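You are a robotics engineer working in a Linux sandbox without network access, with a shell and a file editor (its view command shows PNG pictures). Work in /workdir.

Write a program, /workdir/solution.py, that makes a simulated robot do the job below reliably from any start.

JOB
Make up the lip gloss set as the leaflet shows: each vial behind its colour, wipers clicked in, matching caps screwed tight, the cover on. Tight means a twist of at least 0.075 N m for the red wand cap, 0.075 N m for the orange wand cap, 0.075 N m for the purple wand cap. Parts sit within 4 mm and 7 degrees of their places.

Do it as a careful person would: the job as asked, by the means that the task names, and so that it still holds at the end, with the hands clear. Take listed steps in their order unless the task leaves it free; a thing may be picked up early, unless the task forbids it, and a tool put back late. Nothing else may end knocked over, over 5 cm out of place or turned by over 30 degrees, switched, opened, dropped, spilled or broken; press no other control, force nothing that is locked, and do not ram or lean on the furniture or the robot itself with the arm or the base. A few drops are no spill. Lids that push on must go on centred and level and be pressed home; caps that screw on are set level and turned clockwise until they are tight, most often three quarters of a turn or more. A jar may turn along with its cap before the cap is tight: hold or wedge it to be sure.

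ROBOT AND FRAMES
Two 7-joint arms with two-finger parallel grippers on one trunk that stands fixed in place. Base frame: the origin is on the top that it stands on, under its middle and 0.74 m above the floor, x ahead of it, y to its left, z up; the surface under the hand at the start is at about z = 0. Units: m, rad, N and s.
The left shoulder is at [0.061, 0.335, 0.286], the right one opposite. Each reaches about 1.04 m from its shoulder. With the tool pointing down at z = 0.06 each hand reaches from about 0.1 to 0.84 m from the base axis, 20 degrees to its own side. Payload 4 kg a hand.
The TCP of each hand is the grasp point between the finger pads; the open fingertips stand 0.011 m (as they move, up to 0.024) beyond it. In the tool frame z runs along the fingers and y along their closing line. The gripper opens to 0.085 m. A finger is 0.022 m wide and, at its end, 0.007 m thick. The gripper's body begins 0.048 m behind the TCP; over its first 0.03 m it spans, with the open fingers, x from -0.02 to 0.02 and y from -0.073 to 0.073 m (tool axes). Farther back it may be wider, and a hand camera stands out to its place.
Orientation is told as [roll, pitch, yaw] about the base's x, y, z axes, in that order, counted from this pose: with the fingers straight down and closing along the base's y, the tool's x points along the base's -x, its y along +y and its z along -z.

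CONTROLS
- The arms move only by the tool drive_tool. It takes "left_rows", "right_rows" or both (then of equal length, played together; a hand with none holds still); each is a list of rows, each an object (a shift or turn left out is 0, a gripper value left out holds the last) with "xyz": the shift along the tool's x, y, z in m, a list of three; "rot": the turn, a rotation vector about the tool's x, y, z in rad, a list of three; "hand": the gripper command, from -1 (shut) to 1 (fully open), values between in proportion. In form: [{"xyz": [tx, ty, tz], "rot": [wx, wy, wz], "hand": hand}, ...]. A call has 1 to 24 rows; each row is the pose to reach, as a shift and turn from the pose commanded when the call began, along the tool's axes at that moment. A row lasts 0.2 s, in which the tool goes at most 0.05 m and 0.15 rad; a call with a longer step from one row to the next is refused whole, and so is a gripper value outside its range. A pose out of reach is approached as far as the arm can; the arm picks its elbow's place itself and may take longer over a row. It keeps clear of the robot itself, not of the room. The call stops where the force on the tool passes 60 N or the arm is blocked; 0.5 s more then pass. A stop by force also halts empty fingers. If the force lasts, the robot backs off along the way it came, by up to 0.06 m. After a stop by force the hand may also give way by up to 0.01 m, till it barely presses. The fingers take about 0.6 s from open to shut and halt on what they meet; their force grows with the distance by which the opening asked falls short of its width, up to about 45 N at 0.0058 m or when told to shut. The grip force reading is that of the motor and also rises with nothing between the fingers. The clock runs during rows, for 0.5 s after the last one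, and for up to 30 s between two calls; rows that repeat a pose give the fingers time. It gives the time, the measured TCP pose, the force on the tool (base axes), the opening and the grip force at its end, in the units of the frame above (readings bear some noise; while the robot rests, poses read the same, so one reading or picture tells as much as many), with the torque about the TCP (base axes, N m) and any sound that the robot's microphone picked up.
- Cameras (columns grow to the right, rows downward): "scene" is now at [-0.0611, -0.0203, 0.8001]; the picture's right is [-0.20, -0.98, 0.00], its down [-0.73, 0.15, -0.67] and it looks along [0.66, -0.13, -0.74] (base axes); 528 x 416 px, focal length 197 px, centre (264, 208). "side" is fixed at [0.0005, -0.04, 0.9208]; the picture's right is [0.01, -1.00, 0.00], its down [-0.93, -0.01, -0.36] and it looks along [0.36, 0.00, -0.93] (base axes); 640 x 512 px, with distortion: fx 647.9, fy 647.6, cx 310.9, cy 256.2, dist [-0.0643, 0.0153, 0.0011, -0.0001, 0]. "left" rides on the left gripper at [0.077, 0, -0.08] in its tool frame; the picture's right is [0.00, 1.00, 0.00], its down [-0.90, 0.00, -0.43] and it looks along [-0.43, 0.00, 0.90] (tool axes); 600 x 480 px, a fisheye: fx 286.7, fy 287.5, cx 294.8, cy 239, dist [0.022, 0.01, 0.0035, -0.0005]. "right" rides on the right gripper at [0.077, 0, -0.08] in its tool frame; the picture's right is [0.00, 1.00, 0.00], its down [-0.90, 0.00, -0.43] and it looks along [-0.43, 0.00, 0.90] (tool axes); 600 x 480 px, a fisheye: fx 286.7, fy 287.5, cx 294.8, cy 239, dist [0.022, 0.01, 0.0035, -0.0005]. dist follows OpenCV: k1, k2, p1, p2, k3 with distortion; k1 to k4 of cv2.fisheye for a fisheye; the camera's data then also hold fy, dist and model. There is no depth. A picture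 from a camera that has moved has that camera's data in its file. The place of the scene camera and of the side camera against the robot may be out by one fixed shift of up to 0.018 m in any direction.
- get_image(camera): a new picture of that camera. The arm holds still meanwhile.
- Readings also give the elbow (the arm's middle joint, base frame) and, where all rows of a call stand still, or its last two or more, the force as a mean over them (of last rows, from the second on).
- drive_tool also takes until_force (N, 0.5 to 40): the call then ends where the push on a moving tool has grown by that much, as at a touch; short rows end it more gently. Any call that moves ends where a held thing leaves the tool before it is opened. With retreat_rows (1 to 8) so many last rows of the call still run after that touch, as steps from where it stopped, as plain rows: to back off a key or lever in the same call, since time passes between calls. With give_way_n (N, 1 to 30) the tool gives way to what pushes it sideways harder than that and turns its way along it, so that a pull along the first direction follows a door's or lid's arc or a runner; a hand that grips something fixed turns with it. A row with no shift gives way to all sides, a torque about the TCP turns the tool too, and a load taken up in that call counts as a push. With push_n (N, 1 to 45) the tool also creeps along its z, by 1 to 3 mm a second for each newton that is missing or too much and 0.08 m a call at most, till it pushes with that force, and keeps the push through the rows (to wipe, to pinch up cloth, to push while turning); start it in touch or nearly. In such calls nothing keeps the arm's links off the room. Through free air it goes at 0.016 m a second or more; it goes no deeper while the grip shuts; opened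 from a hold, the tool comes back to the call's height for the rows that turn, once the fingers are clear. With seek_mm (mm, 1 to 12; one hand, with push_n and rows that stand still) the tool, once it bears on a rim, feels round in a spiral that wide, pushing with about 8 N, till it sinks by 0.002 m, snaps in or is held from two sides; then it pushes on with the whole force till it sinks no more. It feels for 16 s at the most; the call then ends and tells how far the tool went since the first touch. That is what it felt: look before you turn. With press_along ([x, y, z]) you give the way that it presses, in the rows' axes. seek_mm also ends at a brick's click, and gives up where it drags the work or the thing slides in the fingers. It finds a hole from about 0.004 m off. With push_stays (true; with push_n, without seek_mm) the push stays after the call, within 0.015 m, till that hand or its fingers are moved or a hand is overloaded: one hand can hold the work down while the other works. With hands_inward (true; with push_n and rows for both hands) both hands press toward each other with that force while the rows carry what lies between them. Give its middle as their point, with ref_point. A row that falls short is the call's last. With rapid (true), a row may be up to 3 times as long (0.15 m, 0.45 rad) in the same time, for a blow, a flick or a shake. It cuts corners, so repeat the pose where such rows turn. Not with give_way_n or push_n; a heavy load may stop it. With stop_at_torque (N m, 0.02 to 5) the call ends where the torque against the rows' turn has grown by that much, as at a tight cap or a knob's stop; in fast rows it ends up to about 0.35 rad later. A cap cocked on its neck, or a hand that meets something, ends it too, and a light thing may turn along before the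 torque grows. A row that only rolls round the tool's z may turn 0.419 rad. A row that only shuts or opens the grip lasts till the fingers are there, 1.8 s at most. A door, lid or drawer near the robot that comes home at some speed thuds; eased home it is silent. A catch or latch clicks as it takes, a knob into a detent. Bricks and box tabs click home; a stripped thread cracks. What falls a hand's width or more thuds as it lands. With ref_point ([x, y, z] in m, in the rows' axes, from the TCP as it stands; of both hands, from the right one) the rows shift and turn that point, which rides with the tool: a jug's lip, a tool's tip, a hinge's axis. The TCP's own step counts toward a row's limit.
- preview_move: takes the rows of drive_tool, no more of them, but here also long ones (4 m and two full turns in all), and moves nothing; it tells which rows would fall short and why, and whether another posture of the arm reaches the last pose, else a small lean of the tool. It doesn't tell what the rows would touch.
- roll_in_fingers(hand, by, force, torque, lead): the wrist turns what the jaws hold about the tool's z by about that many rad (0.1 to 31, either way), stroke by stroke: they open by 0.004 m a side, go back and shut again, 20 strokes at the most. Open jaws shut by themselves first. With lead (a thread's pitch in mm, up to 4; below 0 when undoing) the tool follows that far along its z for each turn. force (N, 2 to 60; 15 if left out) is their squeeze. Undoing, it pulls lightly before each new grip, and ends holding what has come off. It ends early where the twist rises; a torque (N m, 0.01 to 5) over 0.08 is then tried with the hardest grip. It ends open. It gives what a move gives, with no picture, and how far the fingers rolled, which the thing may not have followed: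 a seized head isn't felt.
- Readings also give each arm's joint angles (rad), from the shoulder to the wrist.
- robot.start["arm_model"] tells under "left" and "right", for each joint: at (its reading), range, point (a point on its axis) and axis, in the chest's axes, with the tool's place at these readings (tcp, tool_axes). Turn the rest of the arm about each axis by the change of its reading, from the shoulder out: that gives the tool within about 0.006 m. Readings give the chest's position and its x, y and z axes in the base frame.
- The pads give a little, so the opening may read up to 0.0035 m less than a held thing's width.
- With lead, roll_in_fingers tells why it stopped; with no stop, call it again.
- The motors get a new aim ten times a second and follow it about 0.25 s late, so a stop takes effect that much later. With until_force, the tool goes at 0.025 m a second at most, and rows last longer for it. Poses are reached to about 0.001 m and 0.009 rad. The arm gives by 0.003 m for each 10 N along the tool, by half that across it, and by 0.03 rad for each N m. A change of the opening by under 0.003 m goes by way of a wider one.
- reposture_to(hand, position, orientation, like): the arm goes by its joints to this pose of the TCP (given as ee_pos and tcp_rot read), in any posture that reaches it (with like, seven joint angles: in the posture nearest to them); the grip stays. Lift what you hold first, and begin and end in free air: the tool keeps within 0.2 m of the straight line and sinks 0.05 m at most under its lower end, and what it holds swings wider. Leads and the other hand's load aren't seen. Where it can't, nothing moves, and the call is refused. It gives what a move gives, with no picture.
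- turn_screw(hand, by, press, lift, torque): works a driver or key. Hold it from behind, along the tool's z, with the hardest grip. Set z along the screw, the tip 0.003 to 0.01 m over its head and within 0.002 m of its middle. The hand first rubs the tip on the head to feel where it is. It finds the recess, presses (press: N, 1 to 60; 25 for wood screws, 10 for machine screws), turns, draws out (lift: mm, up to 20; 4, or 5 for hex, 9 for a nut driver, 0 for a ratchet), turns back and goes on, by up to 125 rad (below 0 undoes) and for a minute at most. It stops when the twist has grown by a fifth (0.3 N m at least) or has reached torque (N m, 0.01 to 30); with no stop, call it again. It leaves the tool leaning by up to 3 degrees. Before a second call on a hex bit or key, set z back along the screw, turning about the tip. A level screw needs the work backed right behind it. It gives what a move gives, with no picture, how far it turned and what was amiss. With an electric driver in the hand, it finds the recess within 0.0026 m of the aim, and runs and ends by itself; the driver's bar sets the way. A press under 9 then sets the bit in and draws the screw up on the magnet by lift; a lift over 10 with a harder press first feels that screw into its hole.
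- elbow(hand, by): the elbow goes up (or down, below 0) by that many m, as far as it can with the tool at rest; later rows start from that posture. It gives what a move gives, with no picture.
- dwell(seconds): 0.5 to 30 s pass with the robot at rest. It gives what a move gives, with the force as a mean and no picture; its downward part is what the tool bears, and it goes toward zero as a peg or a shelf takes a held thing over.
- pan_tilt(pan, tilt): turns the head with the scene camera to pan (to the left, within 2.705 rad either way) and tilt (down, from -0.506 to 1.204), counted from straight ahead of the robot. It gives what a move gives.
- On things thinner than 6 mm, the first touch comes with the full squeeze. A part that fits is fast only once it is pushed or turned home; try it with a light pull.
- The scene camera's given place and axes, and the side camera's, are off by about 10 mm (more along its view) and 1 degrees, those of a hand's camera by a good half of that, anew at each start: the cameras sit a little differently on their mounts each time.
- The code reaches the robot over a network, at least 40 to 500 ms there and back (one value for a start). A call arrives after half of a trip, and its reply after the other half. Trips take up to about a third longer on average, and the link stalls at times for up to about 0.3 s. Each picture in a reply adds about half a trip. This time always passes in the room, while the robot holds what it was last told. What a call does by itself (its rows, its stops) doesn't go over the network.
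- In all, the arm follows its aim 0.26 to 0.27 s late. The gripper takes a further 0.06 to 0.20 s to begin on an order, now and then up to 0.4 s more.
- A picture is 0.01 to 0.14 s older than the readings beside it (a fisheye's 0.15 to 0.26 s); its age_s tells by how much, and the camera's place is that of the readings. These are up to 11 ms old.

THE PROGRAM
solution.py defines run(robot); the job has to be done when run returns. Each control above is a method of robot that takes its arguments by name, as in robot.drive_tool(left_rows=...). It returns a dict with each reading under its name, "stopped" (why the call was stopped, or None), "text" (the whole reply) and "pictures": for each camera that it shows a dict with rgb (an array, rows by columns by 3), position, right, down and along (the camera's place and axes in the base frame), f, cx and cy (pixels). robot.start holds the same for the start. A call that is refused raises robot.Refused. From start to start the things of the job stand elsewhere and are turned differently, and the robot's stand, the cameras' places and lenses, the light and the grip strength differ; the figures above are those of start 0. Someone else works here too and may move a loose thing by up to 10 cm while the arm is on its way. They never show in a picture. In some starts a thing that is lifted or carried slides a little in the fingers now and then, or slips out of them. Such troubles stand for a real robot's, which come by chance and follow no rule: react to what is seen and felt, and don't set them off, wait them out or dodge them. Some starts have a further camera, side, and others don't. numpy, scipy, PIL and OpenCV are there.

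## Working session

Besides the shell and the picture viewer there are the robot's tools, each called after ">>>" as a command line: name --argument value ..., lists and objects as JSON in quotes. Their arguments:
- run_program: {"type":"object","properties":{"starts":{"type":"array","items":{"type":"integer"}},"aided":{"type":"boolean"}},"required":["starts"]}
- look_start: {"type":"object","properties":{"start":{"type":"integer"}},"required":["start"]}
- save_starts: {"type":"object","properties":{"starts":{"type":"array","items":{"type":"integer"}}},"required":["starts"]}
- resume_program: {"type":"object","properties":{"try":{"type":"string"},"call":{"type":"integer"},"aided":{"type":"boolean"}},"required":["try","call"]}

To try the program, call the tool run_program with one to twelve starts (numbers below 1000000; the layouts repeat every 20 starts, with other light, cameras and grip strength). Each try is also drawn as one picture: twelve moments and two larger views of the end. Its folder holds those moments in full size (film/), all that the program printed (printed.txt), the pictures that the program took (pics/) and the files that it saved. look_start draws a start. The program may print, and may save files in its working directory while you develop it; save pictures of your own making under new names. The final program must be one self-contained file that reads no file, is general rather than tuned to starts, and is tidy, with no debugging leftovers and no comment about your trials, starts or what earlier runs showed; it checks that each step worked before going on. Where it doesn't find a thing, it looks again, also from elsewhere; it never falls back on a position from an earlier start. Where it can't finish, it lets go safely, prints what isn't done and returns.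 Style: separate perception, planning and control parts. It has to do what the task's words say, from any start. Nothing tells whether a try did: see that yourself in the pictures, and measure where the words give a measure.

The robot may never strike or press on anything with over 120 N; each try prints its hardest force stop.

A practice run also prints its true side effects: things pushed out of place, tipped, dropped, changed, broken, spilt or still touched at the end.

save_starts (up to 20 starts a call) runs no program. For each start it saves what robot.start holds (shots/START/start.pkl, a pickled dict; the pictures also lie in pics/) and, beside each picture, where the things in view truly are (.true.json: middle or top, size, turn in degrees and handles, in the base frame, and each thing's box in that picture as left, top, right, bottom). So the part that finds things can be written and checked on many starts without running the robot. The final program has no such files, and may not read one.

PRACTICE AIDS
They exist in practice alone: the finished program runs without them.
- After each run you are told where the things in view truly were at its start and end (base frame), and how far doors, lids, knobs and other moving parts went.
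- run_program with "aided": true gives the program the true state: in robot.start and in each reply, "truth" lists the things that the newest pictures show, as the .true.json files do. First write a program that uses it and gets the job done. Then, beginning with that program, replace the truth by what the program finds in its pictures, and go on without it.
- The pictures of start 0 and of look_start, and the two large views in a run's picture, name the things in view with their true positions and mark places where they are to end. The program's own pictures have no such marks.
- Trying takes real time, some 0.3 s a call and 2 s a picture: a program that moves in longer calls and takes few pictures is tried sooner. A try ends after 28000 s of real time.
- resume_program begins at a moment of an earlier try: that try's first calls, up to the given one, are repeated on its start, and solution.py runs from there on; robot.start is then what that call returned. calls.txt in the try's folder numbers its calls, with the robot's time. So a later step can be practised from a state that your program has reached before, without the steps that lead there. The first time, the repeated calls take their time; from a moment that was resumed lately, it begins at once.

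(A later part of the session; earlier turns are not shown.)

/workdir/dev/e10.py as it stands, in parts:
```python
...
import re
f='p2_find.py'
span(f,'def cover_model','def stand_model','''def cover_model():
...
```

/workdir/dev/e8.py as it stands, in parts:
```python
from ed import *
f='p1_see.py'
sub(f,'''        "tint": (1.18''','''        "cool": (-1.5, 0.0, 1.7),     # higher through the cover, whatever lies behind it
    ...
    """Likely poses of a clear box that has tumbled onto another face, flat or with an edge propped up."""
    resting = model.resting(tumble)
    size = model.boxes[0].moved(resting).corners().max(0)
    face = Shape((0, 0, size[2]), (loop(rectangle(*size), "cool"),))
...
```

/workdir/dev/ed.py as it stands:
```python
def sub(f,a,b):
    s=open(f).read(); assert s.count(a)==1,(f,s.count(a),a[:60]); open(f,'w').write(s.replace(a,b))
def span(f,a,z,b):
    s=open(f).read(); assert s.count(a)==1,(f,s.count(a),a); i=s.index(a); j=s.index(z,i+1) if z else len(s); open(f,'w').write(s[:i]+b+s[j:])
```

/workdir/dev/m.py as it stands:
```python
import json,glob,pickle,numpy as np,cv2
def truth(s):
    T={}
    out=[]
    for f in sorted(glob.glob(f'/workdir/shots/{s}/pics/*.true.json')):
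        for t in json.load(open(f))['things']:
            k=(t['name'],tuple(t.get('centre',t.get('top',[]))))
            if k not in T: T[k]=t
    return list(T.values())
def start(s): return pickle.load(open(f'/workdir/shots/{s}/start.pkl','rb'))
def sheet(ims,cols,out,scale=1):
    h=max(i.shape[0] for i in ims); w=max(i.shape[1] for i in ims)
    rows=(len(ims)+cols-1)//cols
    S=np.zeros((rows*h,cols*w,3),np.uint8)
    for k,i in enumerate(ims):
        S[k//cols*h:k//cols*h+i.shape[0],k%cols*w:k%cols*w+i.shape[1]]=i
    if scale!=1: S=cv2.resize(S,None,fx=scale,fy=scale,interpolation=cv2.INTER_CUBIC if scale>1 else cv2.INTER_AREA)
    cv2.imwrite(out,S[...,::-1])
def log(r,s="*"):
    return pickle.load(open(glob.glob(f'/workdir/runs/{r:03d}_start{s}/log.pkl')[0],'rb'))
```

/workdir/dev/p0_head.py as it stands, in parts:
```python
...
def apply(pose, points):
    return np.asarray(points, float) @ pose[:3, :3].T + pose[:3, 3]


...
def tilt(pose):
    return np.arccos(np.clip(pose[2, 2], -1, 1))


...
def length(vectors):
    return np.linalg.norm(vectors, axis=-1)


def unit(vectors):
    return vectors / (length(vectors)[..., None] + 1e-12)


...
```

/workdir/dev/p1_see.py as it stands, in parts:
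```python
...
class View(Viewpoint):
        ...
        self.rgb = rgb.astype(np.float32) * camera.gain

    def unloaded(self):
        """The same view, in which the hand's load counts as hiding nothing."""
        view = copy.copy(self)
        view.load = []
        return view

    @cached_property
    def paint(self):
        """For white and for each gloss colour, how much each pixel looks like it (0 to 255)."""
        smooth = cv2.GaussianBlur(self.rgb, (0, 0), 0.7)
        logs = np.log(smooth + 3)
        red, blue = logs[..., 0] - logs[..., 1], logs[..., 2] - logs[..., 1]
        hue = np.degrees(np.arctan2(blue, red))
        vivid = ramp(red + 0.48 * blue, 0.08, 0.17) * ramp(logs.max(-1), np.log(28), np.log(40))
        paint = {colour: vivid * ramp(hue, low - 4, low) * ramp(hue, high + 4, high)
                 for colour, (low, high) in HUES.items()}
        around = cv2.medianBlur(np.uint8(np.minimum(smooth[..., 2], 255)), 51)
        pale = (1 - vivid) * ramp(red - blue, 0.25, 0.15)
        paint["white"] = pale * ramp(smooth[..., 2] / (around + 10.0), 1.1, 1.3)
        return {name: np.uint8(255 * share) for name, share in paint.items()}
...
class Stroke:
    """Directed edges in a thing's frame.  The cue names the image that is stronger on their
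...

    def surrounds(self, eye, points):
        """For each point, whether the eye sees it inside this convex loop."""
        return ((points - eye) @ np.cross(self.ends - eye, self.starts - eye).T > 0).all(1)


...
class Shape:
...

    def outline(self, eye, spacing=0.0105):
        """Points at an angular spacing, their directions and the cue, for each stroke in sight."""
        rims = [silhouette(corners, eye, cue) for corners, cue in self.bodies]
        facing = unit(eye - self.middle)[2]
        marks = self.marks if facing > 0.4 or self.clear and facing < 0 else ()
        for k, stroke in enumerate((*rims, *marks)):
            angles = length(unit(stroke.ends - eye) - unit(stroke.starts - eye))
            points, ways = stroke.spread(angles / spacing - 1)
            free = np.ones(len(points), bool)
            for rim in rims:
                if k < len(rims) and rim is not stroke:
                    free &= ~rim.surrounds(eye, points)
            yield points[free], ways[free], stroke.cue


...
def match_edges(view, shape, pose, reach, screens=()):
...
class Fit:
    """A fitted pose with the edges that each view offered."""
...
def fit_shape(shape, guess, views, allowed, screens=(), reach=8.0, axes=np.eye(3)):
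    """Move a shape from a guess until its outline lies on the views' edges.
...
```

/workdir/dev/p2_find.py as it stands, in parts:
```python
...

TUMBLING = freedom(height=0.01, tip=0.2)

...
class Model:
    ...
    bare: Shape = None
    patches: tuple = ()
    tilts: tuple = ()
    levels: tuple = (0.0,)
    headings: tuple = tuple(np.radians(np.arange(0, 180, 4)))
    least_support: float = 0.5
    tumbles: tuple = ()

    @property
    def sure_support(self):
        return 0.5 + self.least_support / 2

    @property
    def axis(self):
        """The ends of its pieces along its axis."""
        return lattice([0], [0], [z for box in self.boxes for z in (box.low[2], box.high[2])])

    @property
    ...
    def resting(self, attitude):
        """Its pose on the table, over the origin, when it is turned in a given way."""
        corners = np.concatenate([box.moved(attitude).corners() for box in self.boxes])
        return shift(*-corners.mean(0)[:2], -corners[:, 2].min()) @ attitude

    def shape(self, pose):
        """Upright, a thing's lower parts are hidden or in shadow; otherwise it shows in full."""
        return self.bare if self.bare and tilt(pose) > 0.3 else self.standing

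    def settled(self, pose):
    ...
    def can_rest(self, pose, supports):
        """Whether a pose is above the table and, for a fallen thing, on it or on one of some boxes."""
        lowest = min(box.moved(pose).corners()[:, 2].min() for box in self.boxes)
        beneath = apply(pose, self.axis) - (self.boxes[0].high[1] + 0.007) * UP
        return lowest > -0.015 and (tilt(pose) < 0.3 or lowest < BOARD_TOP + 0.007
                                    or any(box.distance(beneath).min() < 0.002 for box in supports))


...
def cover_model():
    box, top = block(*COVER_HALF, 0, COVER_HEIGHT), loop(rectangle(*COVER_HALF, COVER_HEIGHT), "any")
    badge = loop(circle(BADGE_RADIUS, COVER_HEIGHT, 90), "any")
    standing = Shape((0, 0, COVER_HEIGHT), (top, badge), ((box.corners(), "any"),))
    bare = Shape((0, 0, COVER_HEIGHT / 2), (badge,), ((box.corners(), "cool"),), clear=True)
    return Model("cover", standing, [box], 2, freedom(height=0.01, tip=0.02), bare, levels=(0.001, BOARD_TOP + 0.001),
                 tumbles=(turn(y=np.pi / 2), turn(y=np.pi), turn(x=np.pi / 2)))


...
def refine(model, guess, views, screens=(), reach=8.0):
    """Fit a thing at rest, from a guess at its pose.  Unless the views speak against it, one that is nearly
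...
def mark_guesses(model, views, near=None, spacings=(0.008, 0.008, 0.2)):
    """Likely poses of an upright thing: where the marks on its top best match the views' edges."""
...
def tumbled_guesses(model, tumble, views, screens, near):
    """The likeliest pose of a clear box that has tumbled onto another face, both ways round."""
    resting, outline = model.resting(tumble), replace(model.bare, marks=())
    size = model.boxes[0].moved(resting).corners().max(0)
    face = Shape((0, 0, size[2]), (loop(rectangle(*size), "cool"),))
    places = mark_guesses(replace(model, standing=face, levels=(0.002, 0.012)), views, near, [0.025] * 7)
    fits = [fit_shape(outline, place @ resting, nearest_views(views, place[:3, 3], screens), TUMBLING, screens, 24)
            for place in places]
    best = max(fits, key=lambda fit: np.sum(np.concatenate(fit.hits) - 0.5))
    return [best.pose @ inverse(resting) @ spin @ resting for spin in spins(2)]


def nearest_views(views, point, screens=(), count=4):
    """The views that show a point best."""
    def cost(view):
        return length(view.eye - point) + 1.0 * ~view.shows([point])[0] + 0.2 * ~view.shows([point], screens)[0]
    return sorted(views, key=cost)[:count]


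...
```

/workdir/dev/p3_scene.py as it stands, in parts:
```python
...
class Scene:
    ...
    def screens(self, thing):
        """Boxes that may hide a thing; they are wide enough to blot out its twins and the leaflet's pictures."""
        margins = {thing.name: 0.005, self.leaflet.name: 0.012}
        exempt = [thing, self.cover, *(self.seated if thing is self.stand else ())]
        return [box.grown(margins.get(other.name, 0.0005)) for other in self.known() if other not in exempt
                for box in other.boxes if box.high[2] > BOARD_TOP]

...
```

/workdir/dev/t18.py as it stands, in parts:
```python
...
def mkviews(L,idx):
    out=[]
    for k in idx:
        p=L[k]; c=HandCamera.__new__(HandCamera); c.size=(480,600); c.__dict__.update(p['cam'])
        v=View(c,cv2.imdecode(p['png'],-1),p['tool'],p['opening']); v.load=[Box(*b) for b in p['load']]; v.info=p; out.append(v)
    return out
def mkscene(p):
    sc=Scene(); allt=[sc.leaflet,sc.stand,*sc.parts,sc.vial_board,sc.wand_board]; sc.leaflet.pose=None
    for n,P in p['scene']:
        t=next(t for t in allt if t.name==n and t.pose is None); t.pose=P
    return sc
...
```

View /workdir/view/a.png

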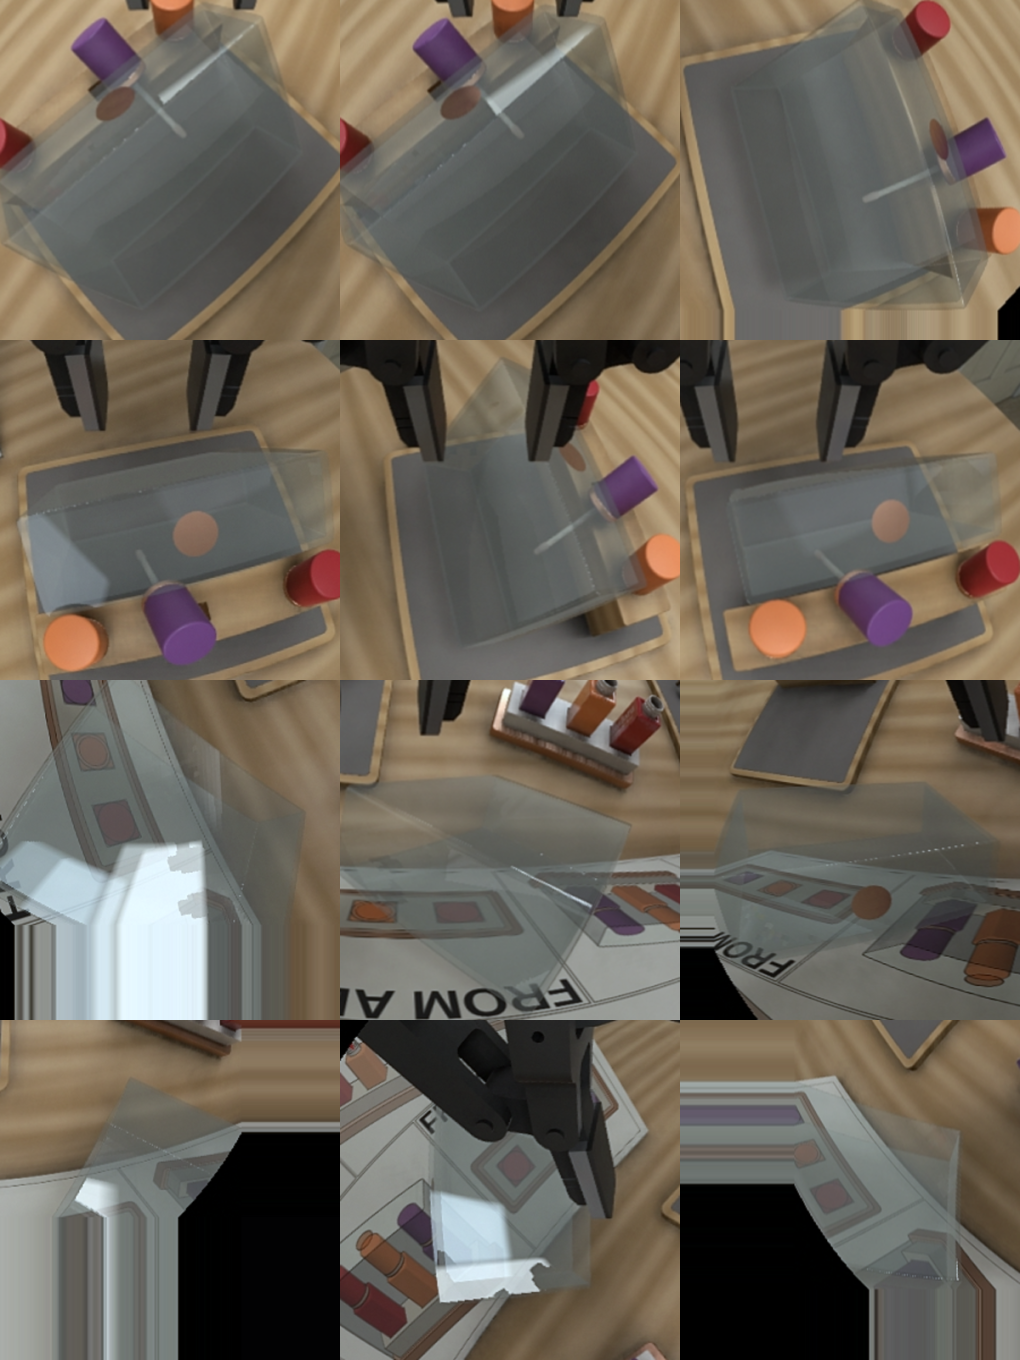

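```bash
cd /workdir/dev && cat ed.py && cat > t26.py <<'E'
# collect all candidate cover fits in logged searches with features
from dv import *
from t18 import mkviews, mkscene
import re
m=cover_model(); out=[]
def feats(f,scr):
    V=[e.view for e in f.edges]
    sup=lambda sh,P: Fit(P,[match_edges(v,sh,P,2,scr) for v in V])
    sil=sup(replace(m.bare,marks=()),f.pose); b=sup(replace(m.bare,bodies=()),f.pose)
    bt=sup(replace(m.bare,bodies=(),marks=(replace(m.bare.marks[0],cue='tint'),)),f.pose)
    return f.support,sil.support,b.support,bt.support,sum(map(len,b.hits)),f.witnesses
for s in map(int,sys.argv[1:]):
    L=log(21,s); n=0
    for line in open(f'/workdir/runs/021_start{s}/trace.txt'):
        k=re.match(r'  LOC cover \[([\d, ]+)\]',line)
        if not k: continue
        idx=eval(k[1]+',')
        if idx[0]==0: continue
        n+=1
        if n>26: break
        V=mkviews(L,idx); sc=mkscene(L[max(idx)]); scr=sc.screens(sc.cover)
        t=[t for p in L[:max(idx)+2] for t in p['truth'] or [] if 'cover' in t['name']][-1]
        G=([sc.cover.pose] if sc.cover.pose is not None else [])+mark_guesses(m,V)+[g for tb in m.tumbles for g in tumbled_guesses(m,tb,V,scr,None)]
        for g in G:
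            f=refine(m,g,nearest_views(V,apply(g,m.standing.middle),scr),scr)
            err=length(apply(f.pose,m.bare.middle)-t['centre'])
            out.append((s,idx,err,np.degrees(tilt(f.pose)),t['tilt'],m.can_rest(f.pose,scr),*feats(f,scr),f.pose))
    pickle.dump(out,open('/tmp/cov%s.pkl'%sys.argv[1],'wb'))
E
export OMP_NUM_THREADS=1; (timeout 570 python3 t26.py 1 9 0 7 & timeout 570 python3 t26.py 5 13 6 10; wait); ls -la /tmp/cov*
```

```text
def sub(f,a,b):
    s=open(f).read(); assert s.count(a)==1,(f,s.count(a),a[:60]); open(f,'w').write(s.replace(a,b))
def span(f,a,z,b):
    s=open(f).read(); assert s.count(a)==1,(f,s.count(a),a); i=s.index(a); j=s.index(z,i+1) if z else len(s); open(f,'w').write(s[:i]+b+s[j:])
-rw-r--r-- 1 agent agent 82992 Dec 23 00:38 /tmp/cov1.pkl
-rw-r--r-- 1 agent agent 82657 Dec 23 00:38 /tmp/cov5.pkl
```

```bash
cd /workdir/dev && cat > t27.py <<'E'
import pickle,numpy as np
D=pickle.load(open('/tmp/cov1.pkl','rb'))+pickle.load(open('/tmp/cov5.pkl','rb'))
print(len(D),sorted({d[0] for d in D}))
f=lambda d:'%2d %-22s err %3.0f tilt %3.0f/%3d rest %d sup %.2f sil %.2f badge %.2f tint %.2f n %d w %d'%(d[0],d[1],d[2]*1e3,*d[3:-1])
good=[d for d in D if d[2]<.004 and abs(d[3]-d[4])<4]
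seen=set()
for d in sorted(good,key=lambda d:-d[6]):
    if (d[0],d[1]) in seen: continue
    seen.add((d[0],d[1])); print(f(d))
print('false')
bad=[d for d in D if not(d[2]<.004 and abs(d[3]-d[4])<4) and d[5]]
for d in sorted(bad,key=lambda d:-d[6])[:14]: print(f(d))
print()
for d in sorted(bad,key=lambda d:-d[7])[:24]:
    if d[2]>.004: print(f(d))
E
python3 t27.py
```

```text
533 [1, 5]
 1 (40, 41)               err   1 tilt   0/  0 rest 1 sup 0.87 sil 0.81 badge 0.98 tint 0.73 n 180 w 2
 5 (45, 46, 47)           err   1 tilt  91/ 90 rest 1 sup 0.85 sil 0.94 badge 0.40 tint 0.00 n 73 w 3
 5 (40, 41)               err   0 tilt   0/  0 rest 1 sup 0.83 sil 0.57 badge 1.00 tint 0.97 n 180 w 2
 5 (44, 43)               err   1 tilt  90/ 90 rest 1 sup 0.77 sil 0.82 badge 0.74 tint 0.00 n 180 w 2
 1 (48, 49, 50)           err   1 tilt 101/102 rest 1 sup 0.74 sil 0.73 badge 0.83 tint 0.00 n 48 w 3
 1 (45, 46, 47)           err   1 tilt 101/102 rest 1 sup 0.64 sil 0.61 badge 0.83 tint 0.00 n 54 w 3
 1 (63, 64, 56, 62, 55)   err   1 tilt 180/179 rest 1 sup 0.62 sil 0.83 badge 0.27 tint 0.00 n 226 w 4
 5 (53, 52)               err   1 tilt 180/180 rest 1 sup 0.57 sil 0.84 badge 0.14 tint 0.00 n 180 w 2
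 1 (65, 58, 62, 55, 63)   err   1 tilt 180/179 rest 1 sup 0.57 sil 0.78 badge 0.26 tint 0.00 n 203 w 3
 5 (62, 63, 64)           err   1 tilt 179/180 rest 1 sup 0.57 sil 0.89 badge 0.04 tint 0.00 n 180 w 3
 1 (52, 53, 54)           err   2 tilt 180/179 rest 1 sup 0.56 sil 0.87 badge 0.05 tint 0.00 n 270 w 3
 1 (63, 55, 62, 56, 58)   err   1 tilt 180/179 rest 1 sup 0.56 sil 0.82 badge 0.21 tint 0.00 n 294 w 4
 1 (55, 56)               err   1 tilt 180/179 rest 1 sup 0.56 sil 0.86 badge 0.13 tint 0.00 n 180 w 2
 5 (68, 69)               err   2 tilt 180/180 rest 1 sup 0.55 sil 0.99 badge 0.06 tint 0.00 n 180 w 2
 5 (57, 67, 66, 52, 58)   err   3 tilt 179/180 rest 1 sup 0.53 sil 0.80 badge 0.05 tint 0.00 n 126 w 3
 5 (54, 53, 52)           err   1 tilt 180/180 rest 1 sup 0.53 sil 0.83 badge 0.10 tint 0.00 n 270 w 2
 1 (58, 57, 55, 56)       err   1 tilt 180/179 rest 1 sup 0.52 sil 0.82 badge 0.19 tint 0.01 n 360 w 4
 1 (62, 58, 55, 57, 56)   err   1 tilt 180/179 rest 1 sup 0.52 sil 0.82 badge 0.19 tint 0.01 n 360 w 4
 1 (57, 67, 56, 58, 55)   err   1 tilt 180/179 rest 1 sup 0.52 sil 0.82 badge 0.19 tint 0.01 n 360 w 4
 1 (57, 56, 55)           err   1 tilt 179/179 rest 1 sup 0.51 sil 0.79 badge 0.15 tint 0.01 n 270 w 3
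 5 (52, 55, 54, 53)       err   1 tilt 180/180 rest 1 sup 0.50 sil 0.76 badge 0.10 tint 0.00 n 360 w 3
 5 (56, 55, 52, 53, 54)   err   1 tilt 180/180 rest 1 sup 0.50 sil 0.76 badge 0.10 tint 0.00 n 360 w 3
 5 (55, 58, 54, 53, 52)   err   1 tilt 180/180 rest 1 sup 0.50 sil 0.76 badge 0.10 tint 0.00 n 360 w 3
 5 (66, 56, 57, 55, 52)   err   1 tilt 180/180 rest 1 sup 0.49 sil 0.76 badge 0.06 tint 0.00 n 270 w 4
 5 (60, 54, 59, 58, 53)   err   1 tilt 180/180 rest 1 sup 0.47 sil 0.76 badge 0.10 tint 0.00 n 270 w 2
 5 (57, 56, 52, 55, 54)   err   1 tilt 180/180 rest 1 sup 0.44 sil 0.74 badge 0.04 tint 0.00 n 360 w 3
 1 (71, 70, 69, 65, 55)   err   1 tilt 179/179 rest 1 sup 0.42 sil 0.71 badge 0.12 tint 0.00 n 270 w 1
 5 (49, 50, 51)           err   0 tilt 180/180 rest 1 sup 0.41 sil 0.66 badge 0.00 tint 0.00 n 270 w 1
 5 (78, 55, 52, 72, 58)   err   1 tilt 180/180 rest 1 sup 0.40 sil 0.67 badge 0.06 tint 0.00 n 270 w 3
false
 1 (69, 65, 62, 66, 58)   err 185 tilt  91/179 rest 1 sup 0.93 sil 0.93 badge 0.00 tint 0.00 n 0 w 2
 1 (69, 65, 62, 66, 58)   err 185 tilt  89/179 rest 1 sup 0.93 sil 0.93 badge 0.00 tint 0.00 n 0 w 2
 1 (81, 75, 74, 79, 80)   err 351 tilt   0/179 rest 1 sup 0.89 sil 0.67 badge 0.00 tint 0.00 n 0 w 2
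 1 (71, 70, 69, 65, 55)   err 163 tilt  90/179 rest 1 sup 0.83 sil 0.83 badge 0.00 tint 0.00 n 0 w 2
 5 (62, 63, 64)           err 157 tilt  87/180 rest 1 sup 0.82 sil 0.82 badge 0.00 tint 0.00 n 0 w 2
 5 (62, 63, 64)           err 157 tilt  93/180 rest 1 sup 0.82 sil 0.82 badge 0.00 tint 0.00 n 0 w 2
 5 (74, 75, 76)           err 124 tilt 118/180 rest 1 sup 0.82 sil 0.81 badge 0.00 tint 0.00 n 0 w 3
 5 (74, 75, 76)           err 129 tilt  73/180 rest 1 sup 0.81 sil 0.81 badge 0.00 tint 0.00 n 0 w 3
 1 (58, 57, 55, 56)       err 285 tilt  88/179 rest 1 sup 0.74 sil 0.77 badge 0.73 tint 0.00 n 90 w 3
 1 (52, 53, 54)           err 271 tilt  92/179 rest 1 sup 0.74 sil 0.75 badge 0.00 tint 0.00 n 0 w 1
 5 (70, 59, 60, 58, 61)   err 215 tilt  89/180 rest 1 sup 0.72 sil 0.70 badge 0.00 tint 0.00 n 0 w 2
 5 (70, 59, 60, 58, 61)   err 215 tilt  91/180 rest 1 sup 0.72 sil 0.70 badge 0.00 tint 0.00 n 0 w 2
 5 (59, 54, 58, 56, 55)   err 117 tilt  66/180 rest 1 sup 0.72 sil 0.72 badge 0.00 tint 0.00 n 0 w 3
 5 (59, 54, 58, 56, 55)   err 121 tilt 134/180 rest 1 sup 0.71 sil 0.63 badge 0.75 tint 0.00 n 61 w 2

 1 (69, 65, 62, 66, 58)   err 185 tilt  91/179 rest 1 sup 0.93 sil 0.93 badge 0.00 tint 0.00 n 0 w 2
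 1 (69, 65, 62, 66, 58)   err 185 tilt  89/179 rest 1 sup 0.93 sil 0.93 badge 0.00 tint 0.00 n 0 w 2
 1 (71, 70, 69, 65, 55)   err 163 tilt  90/179 rest 1 sup 0.83 sil 0.83 badge 0.00 tint 0.00 n 0 w 2
 5 (62, 63, 64)           err 157 tilt  87/180 rest 1 sup 0.82 sil 0.82 badge 0.00 tint 0.00 n 0 w 2
 5 (62, 63, 64)           err 157 tilt  93/180 rest 1 sup 0.82 sil 0.82 badge 0.00 tint 0.00 n 0 w 2
 5 (74, 75, 76)           err 124 tilt 118/180 rest 1 sup 0.82 sil 0.81 badge 0.00 tint 0.00 n 0 w 3
 5 (74, 75, 76)           err 129 tilt  73/180 rest 1 sup 0.81 sil 0.81 badge 0.00 tint 0.00 n 0 w 3
 1 (57, 67, 56, 58, 55)   err 263 tilt  91/179 rest 1 sup 0.44 sil 0.78 badge 0.04 tint 0.00 n 180 w 2
 1 (40, 41)               err   5 tilt 178/  0 rest 1 sup 0.51 sil 0.78 badge 0.08 tint 0.00 n 180 w 2
 1 (40, 41)               err   5 tilt 178/  0 rest 1 sup 0.51 sil 0.78 badge 0.08 tint 0.00 n 180 w 2
 1 (57, 67, 56, 58, 55)   err 263 tilt  88/179 rest 1 sup 0.43 sil 0.78 badge 0.03 tint 0.00 n 180 w 2
 1 (58, 57, 55, 56)       err 285 tilt  88/179 rest 1 sup 0.74 sil 0.77 badge 0.73 tint 0.00 n 90 w 3
 1 (52, 53, 54)           err 271 tilt  92/179 rest 1 sup 0.74 sil 0.75 badge 0.00 tint 0.00 n 0 w 1
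 1 (52, 53, 54)           err 271 tilt  88/179 rest 1 sup 0.33 sil 0.75 badge 0.00 tint 0.00 n 90 w 0
 5 (59, 54, 58, 56, 55)   err 117 tilt  66/180 rest 1 sup 0.72 sil 0.72 badge 0.00 tint 0.00 n 0 w 3
 5 (65, 55, 58, 56, 54)   err 116 tilt  66/180 rest 1 sup 0.71 sil 0.71 badge 0.00 tint 0.00 n 0 w 2
 5 (70, 59, 60, 58, 61)   err 215 tilt  89/180 rest 1 sup 0.72 sil 0.70 badge 0.00 tint 0.00 n 0 w 2
 5 (70, 59, 60, 58, 61)   err 215 tilt  91/180 rest 1 sup 0.72 sil 0.70 badge 0.00 tint 0.00 n 0 w 2
 1 (74, 69, 62, 56, 65)   err 173 tilt  90/179 rest 1 sup 0.54 sil 0.69 badge 0.23 tint 0.00 n 90 w 1
 5 (61, 60, 53, 54, 55)   err 161 tilt  84/180 rest 1 sup 0.56 sil 0.69 badge 0.34 tint 0.00 n 145 w 3
 1 (71, 70, 69, 65, 55)   err 165 tilt  96/179 rest 1 sup 0.40 sil 0.68 badge 0.21 tint 0.00 n 180 w 1
 5 (61, 60, 53, 54, 55)   err 161 tilt  95/180 rest 1 sup 0.62 sil 0.68 badge 0.46 tint 0.00 n 90 w 4
```

```bash
cd /workdir/dev && cat > e14.py <<'E'
from ed import *
sub('p1_see.py','''    def surrounds(self''','''    def reversed(self):
        return Stroke(self.ends, self.starts, self.cue)

    def surrounds(self''')
sub('p1_see.py','''        marks = self.marks if facing > 0.4 or self.clear and facing < 0 else ()
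''','''        marks = self.marks if facing > 0.4 else ()
        if self.clear and abs(facing) > 0.2:
            marks = [mark if facing > 0 else mark.reversed() for mark in self.marks]
''')
sub('p2_find.py','''        """Upright, a thing's lower parts are hidden or in shadow; otherwise it shows in full."""
        return self.bare if self.bare and tilt(pose) > 0.3 else self.standing
''','''        """Upright, a thing's lower parts are hidden or in shadow; upside down, the marks on its top are."""
        if tilt(pose) < FALLEN or not self.bare:
            return self.standing
        return self.bare if tilt(pose) < UPSIDE_DOWN else self.unmarked
''')
sub('p2_find.py','''    @property
    def axis(self):''','''    @cached_property
    def unmarked(self):
        return replace(self.bare, marks=())

    @property
    def axis(self):''')
sub('p2_find.py','''TUMBLING = ''','''FALLEN, UPSIDE_DOWN = 0.3, 2.8
TUMBLING = ''')
sub('p2_find.py','''(badge,), ((box''','''(replace(badge, cue="tint"),), ((box''')
sub('p2_find.py','''    resting, outline = model.resting(tumble), replace(model.bare, marks=())
''','''    resting = model.resting(tumble)
''')
sub('p2_find.py','''fit_shape(outline, place''','''fit_shape(model.unmarked, place''')
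E
python3 e14.py; grep -n "facing" p1_see.py; grep -n "0\.3\b" p2_find.py p3_scene.py p6_job.py | grep tilt
```

```text
180:        facing = unit(eye - self.middle)[2]
181:        marks = self.marks if facing > 0.4 else ()
182:        if self.clear and abs(facing) > 0.2:
183:            marks = [mark if facing > 0 else mark.reversed() for mark in self.marks]
p2_find.py:69:        return lowest > -0.015 and (tilt(pose) < 0.3 or lowest < BOARD_TOP + 0.007
p2_find.py:141:    allowed = model.allowed if tilt(guess) < 0.3 else TUMBLING
p6_job.py:226:        plan = self.planner.shove(thing) if tilt(thing.pose) > 0.3 else None
```

```bash
cd /workdir/dev && cat > e15.py <<'E'
from ed import *
span('p1_see.py','''        facing = unit(eye - self.middle)[2]''','''            angles = length''','''        for k, stroke in enumerate((*rims, *self.marks_in_sight(eye))):
''')
sub('p1_see.py','''    def outline(self, eye''','''    def marks_in_sight(self, eye):
        for mark in self.marks:
            facing = unit(eye - (mark.starts.mean(0) if self.clear else self.middle))[2]
            if facing > 0.4 or self.clear and abs(facing) > 0.2:
                yield mark if facing > 0 else mark.reversed()

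    def outline(self, eye''')
sub('p2_find.py','(tilt(pose) < 0.3 or','(tilt(pose) < FALLEN or')
sub('p2_find.py','tilt(guess) < 0.3','tilt(guess) < FALLEN')
sub('p6_job.py','tilt(thing.pose) > 0.3','tilt(thing.pose) > FALLEN')
E
python3 e15.py; sed -i 's/b=sup(replace(m.bare,bodies=()),f.pose)/b=sup(replace(m.bare,bodies=(),marks=(replace(m.bare.marks[0],cue="any"),)),f.pose)/; s/n>26/n>12/' t26.py
export OMP_NUM_THREADS=1; (timeout 570 python3 t26.py 1 9 0 7 & timeout 570 python3 t26.py 5 13 6 10; wait); python3 t27.py
```

```text
998 [0, 1, 5, 6, 7, 9, 10, 13]
 0 (40, 41)               err   1 tilt   0/  0 rest 1 sup 0.99 sil 0.91 badge 1.00 tint 1.00 n 180 w 2
 9 (44, 43)               err   3 tilt  94/ 94 rest 1 sup 0.98 sil 0.93 badge 1.00 tint 1.00 n 90 w 1
 6 (44, 43)               err   1 tilt  92/ 93 rest 1 sup 0.98 sil 0.99 badge 0.94 tint 0.94 n 180 w 2
 0 (65, 64)               err   1 tilt 179/180 rest 1 sup 0.94 sil 0.94 badge 0.00 tint 0.00 n 180 w 2
 7 (40, 41)               err   0 tilt   0/  0 rest 1 sup 0.94 sil 0.77 badge 0.99 tint 1.00 n 180 w 2
 0 (68, 65, 64, 66, 67)   err   1 tilt 180/180 rest 1 sup 0.92 sil 0.92 badge 0.00 tint 0.00 n 270 w 4
 6 (40, 41)               err   1 tilt   0/  0 rest 1 sup 0.92 sil 0.79 badge 1.00 tint 1.00 n 180 w 2
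10 (40, 41)               err   1 tilt   0/  0 rest 1 sup 0.91 sil 0.53 badge 0.92 tint 0.96 n 180 w 2
 0 (52, 53)               err   1 tilt   0/  0 rest 1 sup 0.91 sil 0.77 badge 1.00 tint 0.72 n 180 w 2
 0 (44, 43)               err   1 tilt   0/  0 rest 1 sup 0.91 sil 0.89 badge 1.00 tint 1.00 n 108 w 2
 6 (65, 66, 67)           err   1 tilt 180/180 rest 1 sup 0.90 sil 0.90 badge 0.21 tint 0.01 n 270 w 3
 9 (61, 54, 55)           err   1 tilt 180/180 rest 1 sup 0.89 sil 0.89 badge 0.24 tint 0.00 n 270 w 3
 0 (66, 65, 64)           err   1 tilt 179/180 rest 1 sup 0.89 sil 0.89 badge 0.01 tint 0.00 n 206 w 3
 0 (67, 66, 65, 64)       err   1 tilt 180/180 rest 1 sup 0.89 sil 0.88 badge 0.00 tint 0.00 n 291 w 4
 0 (45, 46)               err   1 tilt   0/  0 rest 1 sup 0.89 sil 0.85 badge 0.99 tint 0.54 n 180 w 2
 9 (40, 41)               err   1 tilt   0/  0 rest 1 sup 0.88 sil 0.78 badge 1.00 tint 0.99 n 180 w 2
 9 (54, 63, 55, 61, 62)   err   1 tilt 180/180 rest 1 sup 0.88 sil 0.87 badge 0.23 tint 0.00 n 360 w 4
 1 (40, 41)               err   1 tilt   0/  0 rest 1 sup 0.87 sil 0.81 badge 0.98 tint 0.73 n 180 w 2
 9 (62, 55, 54, 61)       err   1 tilt 180/180 rest 1 sup 0.87 sil 0.88 badge 0.23 tint 0.00 n 360 w 4
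 1 (52, 53, 54)           err   1 tilt 180/179 rest 1 sup 0.87 sil 0.87 badge 0.04 tint 0.00 n 270 w 3
13 (59, 60, 61)           err   1 tilt 179/179 rest 1 sup 0.87 sil 0.86 badge 0.09 tint 0.00 n 270 w 3
 9 (55, 54)               err   1 tilt 180/180 rest 1 sup 0.87 sil 0.87 badge 0.31 tint 0.00 n 180 w 2
 1 (55, 56)               err   1 tilt 180/179 rest 1 sup 0.86 sil 0.86 badge 0.14 tint 0.00 n 180 w 2
 9 (51, 52, 53)           err   0 tilt 180/180 rest 1 sup 0.86 sil 0.87 badge 0.23 tint 0.03 n 270 w 3
 6 (61, 62, 63)           err   1 tilt  90/ 90 rest 1 sup 0.86 sil 0.97 badge 0.62 tint 0.58 n 180 w 3
13 (40, 41)               err   0 tilt   0/  0 rest 1 sup 0.86 sil 0.80 badge 0.93 tint 0.93 n 180 w 2
13 (58, 56, 57)           err   2 tilt 178/179 rest 1 sup 0.85 sil 0.85 badge 0.04 tint 0.00 n 270 w 3
 6 (57, 58, 59)           err   2 tilt  96/ 96 rest 1 sup 0.85 sil 0.97 badge 0.90 tint 0.20 n 90 w 3
 0 (61, 62, 63)           err   1 tilt 180/180 rest 1 sup 0.85 sil 0.85 badge 0.05 tint 0.00 n 270 w 3
13 (57, 56)               err   1 tilt 180/179 rest 1 sup 0.84 sil 0.83 badge 0.00 tint 0.00 n 180 w 2
13 (53, 54, 55)           err   0 tilt 180/179 rest 1 sup 0.84 sil 0.84 badge 0.09 tint 0.01 n 270 w 3
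13 (44, 43)               err   1 tilt  97/ 97 rest 1 sup 0.84 sil 0.84 badge 1.00 tint 0.83 n 90 w 2
 1 (63, 64, 56, 62, 55)   err   1 tilt 180/179 rest 1 sup 0.84 sil 0.84 badge 0.21 tint 0.03 n 228 w 4
 5 (40, 41)               err   0 tilt   0/  0 rest 1 sup 0.83 sil 0.57 badge 1.00 tint 0.97 n 180 w 2
 5 (53, 52)               err   1 tilt 180/180 rest 1 sup 0.83 sil 0.83 badge 0.15 tint 0.00 n 180 w 2
 5 (54, 53, 52)           err   1 tilt 180/180 rest 1 sup 0.83 sil 0.83 badge 0.09 tint 0.00 n 270 w 3
 1 (63, 55, 62, 56, 58)   err   1 tilt 180/179 rest 1 sup 0.82 sil 0.82 badge 0.19 tint 0.00 n 294 w 4
13 (45, 46, 47)           err   1 tilt  96/ 97 rest 1 sup 0.82 sil 0.85 badge 0.87 tint 0.68 n 180 w 3
 1 (58, 57, 55, 56)       err   1 tilt 180/179 rest 1 sup 0.82 sil 0.82 badge 0.19 tint 0.00 n 360 w 4
 1 (62, 58, 55, 57, 56)   err   1 tilt 180/179 rest 1 sup 0.82 sil 0.82 badge 0.19 tint 0.00 n 360 w 4
 9 (47, 48, 49)           err   0 tilt  93/ 94 rest 1 sup 0.82 sil 0.83 badge 1.00 tint 0.77 n 166 w 3
 0 (49, 50)               err   1 tilt   0/  0 rest 1 sup 0.81 sil 0.83 badge 0.96 tint 0.71 n 180 w 2
 1 (57, 56, 55)           err   1 tilt 180/179 rest 1 sup 0.80 sil 0.81 badge 0.17 tint 0.00 n 270 w 3
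13 (57, 64, 63, 56, 58)   err   2 tilt 177/179 rest 1 sup 0.80 sil 0.80 badge 0.06 tint 0.00 n 360 w 4
10 (53, 54, 55)           err   2 tilt  63/ 62 rest 1 sup 0.79 sil 0.77 badge 0.69 tint 0.69 n 11 w 3
 5 (45, 46, 47)           err   1 tilt  91/ 90 rest 1 sup 0.78 sil 0.94 badge 0.39 tint 0.00 n 72 w 3
13 (56, 63, 57, 58, 62)   err   1 tilt 180/179 rest 1 sup 0.78 sil 0.78 badge 0.07 tint 0.00 n 360 w 4
 5 (60, 54, 59, 58, 53)   err   1 tilt 180/180 rest 1 sup 0.77 sil 0.76 badge 0.09 tint 0.00 n 270 w 3
13 (62, 58, 56, 57)       err   0 tilt 180/179 rest 1 sup 0.77 sil 0.76 badge 0.03 tint 0.00 n 284 w 4
 5 (52, 55, 54, 53)       err   1 tilt 180/180 rest 1 sup 0.76 sil 0.77 badge 0.10 tint 0.00 n 360 w 4
 5 (56, 55, 52, 53, 54)   err   1 tilt 180/180 rest 1 sup 0.76 sil 0.77 badge 0.10 tint 0.00 n 360 w 4
 5 (55, 58, 54, 53, 52)   err   1 tilt 180/180 rest 1 sup 0.76 sil 0.77 badge 0.10 tint 0.00 n 360 w 4
 0 (57, 58, 59)           err   1 tilt  90/ 90 rest 1 sup 0.76 sil 0.91 badge 0.04 tint 0.00 n 90 w 3
13 (65, 63, 56, 62, 58)   err   0 tilt 180/179 rest 1 sup 0.75 sil 0.75 badge 0.09 tint 0.00 n 360 w 4
 9 (46, 44, 45, 43)       err   1 tilt  93/ 94 rest 1 sup 0.74 sil 0.80 badge 0.74 tint 0.64 n 180 w 3
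 5 (57, 56, 52, 55, 54)   err   1 tilt 180/180 rest 1 sup 0.74 sil 0.74 badge 0.04 tint 0.00 n 360 w 4
 0 (56, 55)               err   1 tilt  88/ 90 rest 1 sup 0.73 sil 0.95 badge 0.61 tint 0.38 n 180 w 2
 1 (48, 49, 50)           err   1 tilt 101/102 rest 1 sup 0.71 sil 0.72 badge 0.81 tint 0.52 n 48 w 3
 5 (49, 50, 51)           err   0 tilt 180/180 rest 1 sup 0.66 sil 0.66 badge 0.00 tint 0.00 n 270 w 3
13 (49, 50, 51)           err   3 tilt  95/ 97 rest 1 sup 0.65 sil 0.68 badge 0.59 tint 0.60 n 90 w 3
 1 (45, 46, 47)           err   1 tilt 101/102 rest 1 sup 0.65 sil 0.61 badge 0.87 tint 0.91 n 54 w 3
 5 (44, 43)               err   1 tilt  90/ 90 rest 1 sup 0.60 sil 0.81 badge 0.74 tint 0.41 n 180 w 2
false
 9 (44, 43)               err   2 tilt  86/ 94 rest 1 sup 1.00 sil 1.00 badge 0.00 tint 0.00 n 0 w 1
 7 (46, 43, 45, 44)       err 242 tilt  90/ 34 rest 1 sup 1.00 sil 1.00 badge 0.00 tint 0.00 n 0 w 1
 7 (46, 43, 45, 44)       err 242 tilt  90/ 34 rest 1 sup 1.00 sil 1.00 badge 0.00 tint 0.00 n 0 w 1
 0 (56, 55)               err 151 tilt  86/ 90 rest 1 sup 0.95 sil 0.95 badge 0.00 tint 0.00 n 0 w 1
 0 (56, 55)               err 151 tilt  94/ 90 rest 1 sup 0.95 sil 0.95 badge 0.00 tint 0.00 n 0 w 1
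10 (50, 43, 49, 44, 45)   err 102 tilt  81/ 62 rest 1 sup 0.95 sil 0.96 badge 0.00 tint 0.00 n 0 w 2
10 (50, 43, 49, 44, 45)   err 102 tilt  99/ 62 rest 1 sup 0.95 sil 0.96 badge 0.00 tint 0.00 n 0 w 2
 7 (46, 43, 45, 44)       err 229 tilt  90/ 34 rest 1 sup 0.94 sil 0.91 badge 0.00 tint 0.00 n 0 w 1
 7 (46, 43, 45, 44)       err 229 tilt  90/ 34 rest 1 sup 0.94 sil 0.91 badge 0.00 tint 0.00 n 0 w 1
 6 (45, 46, 47)           err  28 tilt  92/ 92 rest 1 sup 0.91 sil 0.97 badge 0.91 tint 0.76 n 180 w 3
 6 (45, 46, 47)           err  28 tilt  92/ 92 rest 1 sup 0.91 sil 0.97 badge 0.91 tint 0.76 n 180 w 3
 9 (45, 43, 44)           err   6 tilt  86/ 94 rest 1 sup 0.89 sil 0.90 badge 0.00 tint 0.00 n 0 w 2
 7 (47, 43, 46, 44, 45)   err 248 tilt 120/ 34 rest 1 sup 0.89 sil 0.89 badge 0.00 tint 0.00 n 0 w 2
 7 (47, 43, 46, 44, 45)   err 248 tilt 120/ 34 rest 1 sup 0.89 sil 0.89 badge 0.00 tint 0.00 n 0 w 2

 7 (46, 43, 45, 44)       err 242 tilt  90/ 34 rest 1 sup 1.00 sil 1.00 badge 0.00 tint 0.00 n 0 w 1
 7 (46, 43, 45, 44)       err 242 tilt  90/ 34 rest 1 sup 1.00 sil 1.00 badge 0.00 tint 0.00 n 0 w 1
 6 (45, 46, 47)           err  28 tilt  92/ 92 rest 1 sup 0.91 sil 0.97 badge 0.91 tint 0.76 n 180 w 3
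 6 (45, 46, 47)           err  28 tilt  92/ 92 rest 1 sup 0.91 sil 0.97 badge 0.91 tint 0.76 n 180 w 3
 6 (45, 46, 47)           err  28 tilt  87/ 92 rest 1 sup 0.71 sil 0.97 badge 0.08 tint 0.00 n 154 w 3
10 (57, 43, 56, 50, 49)   err 115 tilt  82/ 62 rest 1 sup 0.31 sil 0.96 badge 0.00 tint 0.00 n 0 w 0
10 (57, 43, 56, 50, 49)   err 115 tilt  98/ 62 rest 1 sup 0.31 sil 0.96 badge 0.00 tint 0.00 n 0 w 0
10 (50, 43, 49, 44, 45)   err 102 tilt  81/ 62 rest 1 sup 0.95 sil 0.96 badge 0.00 tint 0.00 n 0 w 2
10 (50, 43, 49, 44, 45)   err 102 tilt  99/ 62 rest 1 sup 0.95 sil 0.96 badge 0.00 tint 0.00 n 0 w 2
 0 (56, 55)               err 151 tilt  86/ 90 rest 1 sup 0.95 sil 0.95 badge 0.00 tint 0.00 n 0 w 1
 0 (56, 55)               err 151 tilt  94/ 90 rest 1 sup 0.95 sil 0.95 badge 0.00 tint 0.00 n 0 w 1
 6 (54, 55, 56)           err  27 tilt  93/ 96 rest 1 sup 0.85 sil 0.94 badge 0.94 tint 0.61 n 180 w 3
 6 (54, 55, 56)           err  27 tilt  93/ 96 rest 1 sup 0.85 sil 0.94 badge 0.94 tint 0.61 n 180 w 3
 6 (54, 55, 56)           err  27 tilt  87/ 96 rest 1 sup 0.68 sil 0.94 badge 0.18 tint 0.00 n 180 w 3
 6 (51, 52, 53)           err  26 tilt  92/ 92 rest 1 sup 0.64 sil 0.92 badge 0.94 tint 0.17 n 180 w 3
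 7 (46, 43, 45, 44)       err 229 tilt  90/ 34 rest 1 sup 0.94 sil 0.91 badge 0.00 tint 0.00 n 0 w 1
 7 (46, 43, 45, 44)       err 229 tilt  90/ 34 rest 1 sup 0.94 sil 0.91 badge 0.00 tint 0.00 n 0 w 1
 6 (51, 52, 53)           err  26 tilt  88/ 92 rest 1 sup 0.77 sil 0.91 badge 0.30 tint 0.00 n 90 w 3
 6 (51, 52, 53)           err  26 tilt  92/ 92 rest 1 sup 0.70 sil 0.91 badge 0.94 tint 0.17 n 180 w 3
 9 (45, 43, 44)           err   6 tilt  86/ 94 rest 1 sup 0.89 sil 0.90 badge 0.00 tint 0.00 n 0 w 2
```

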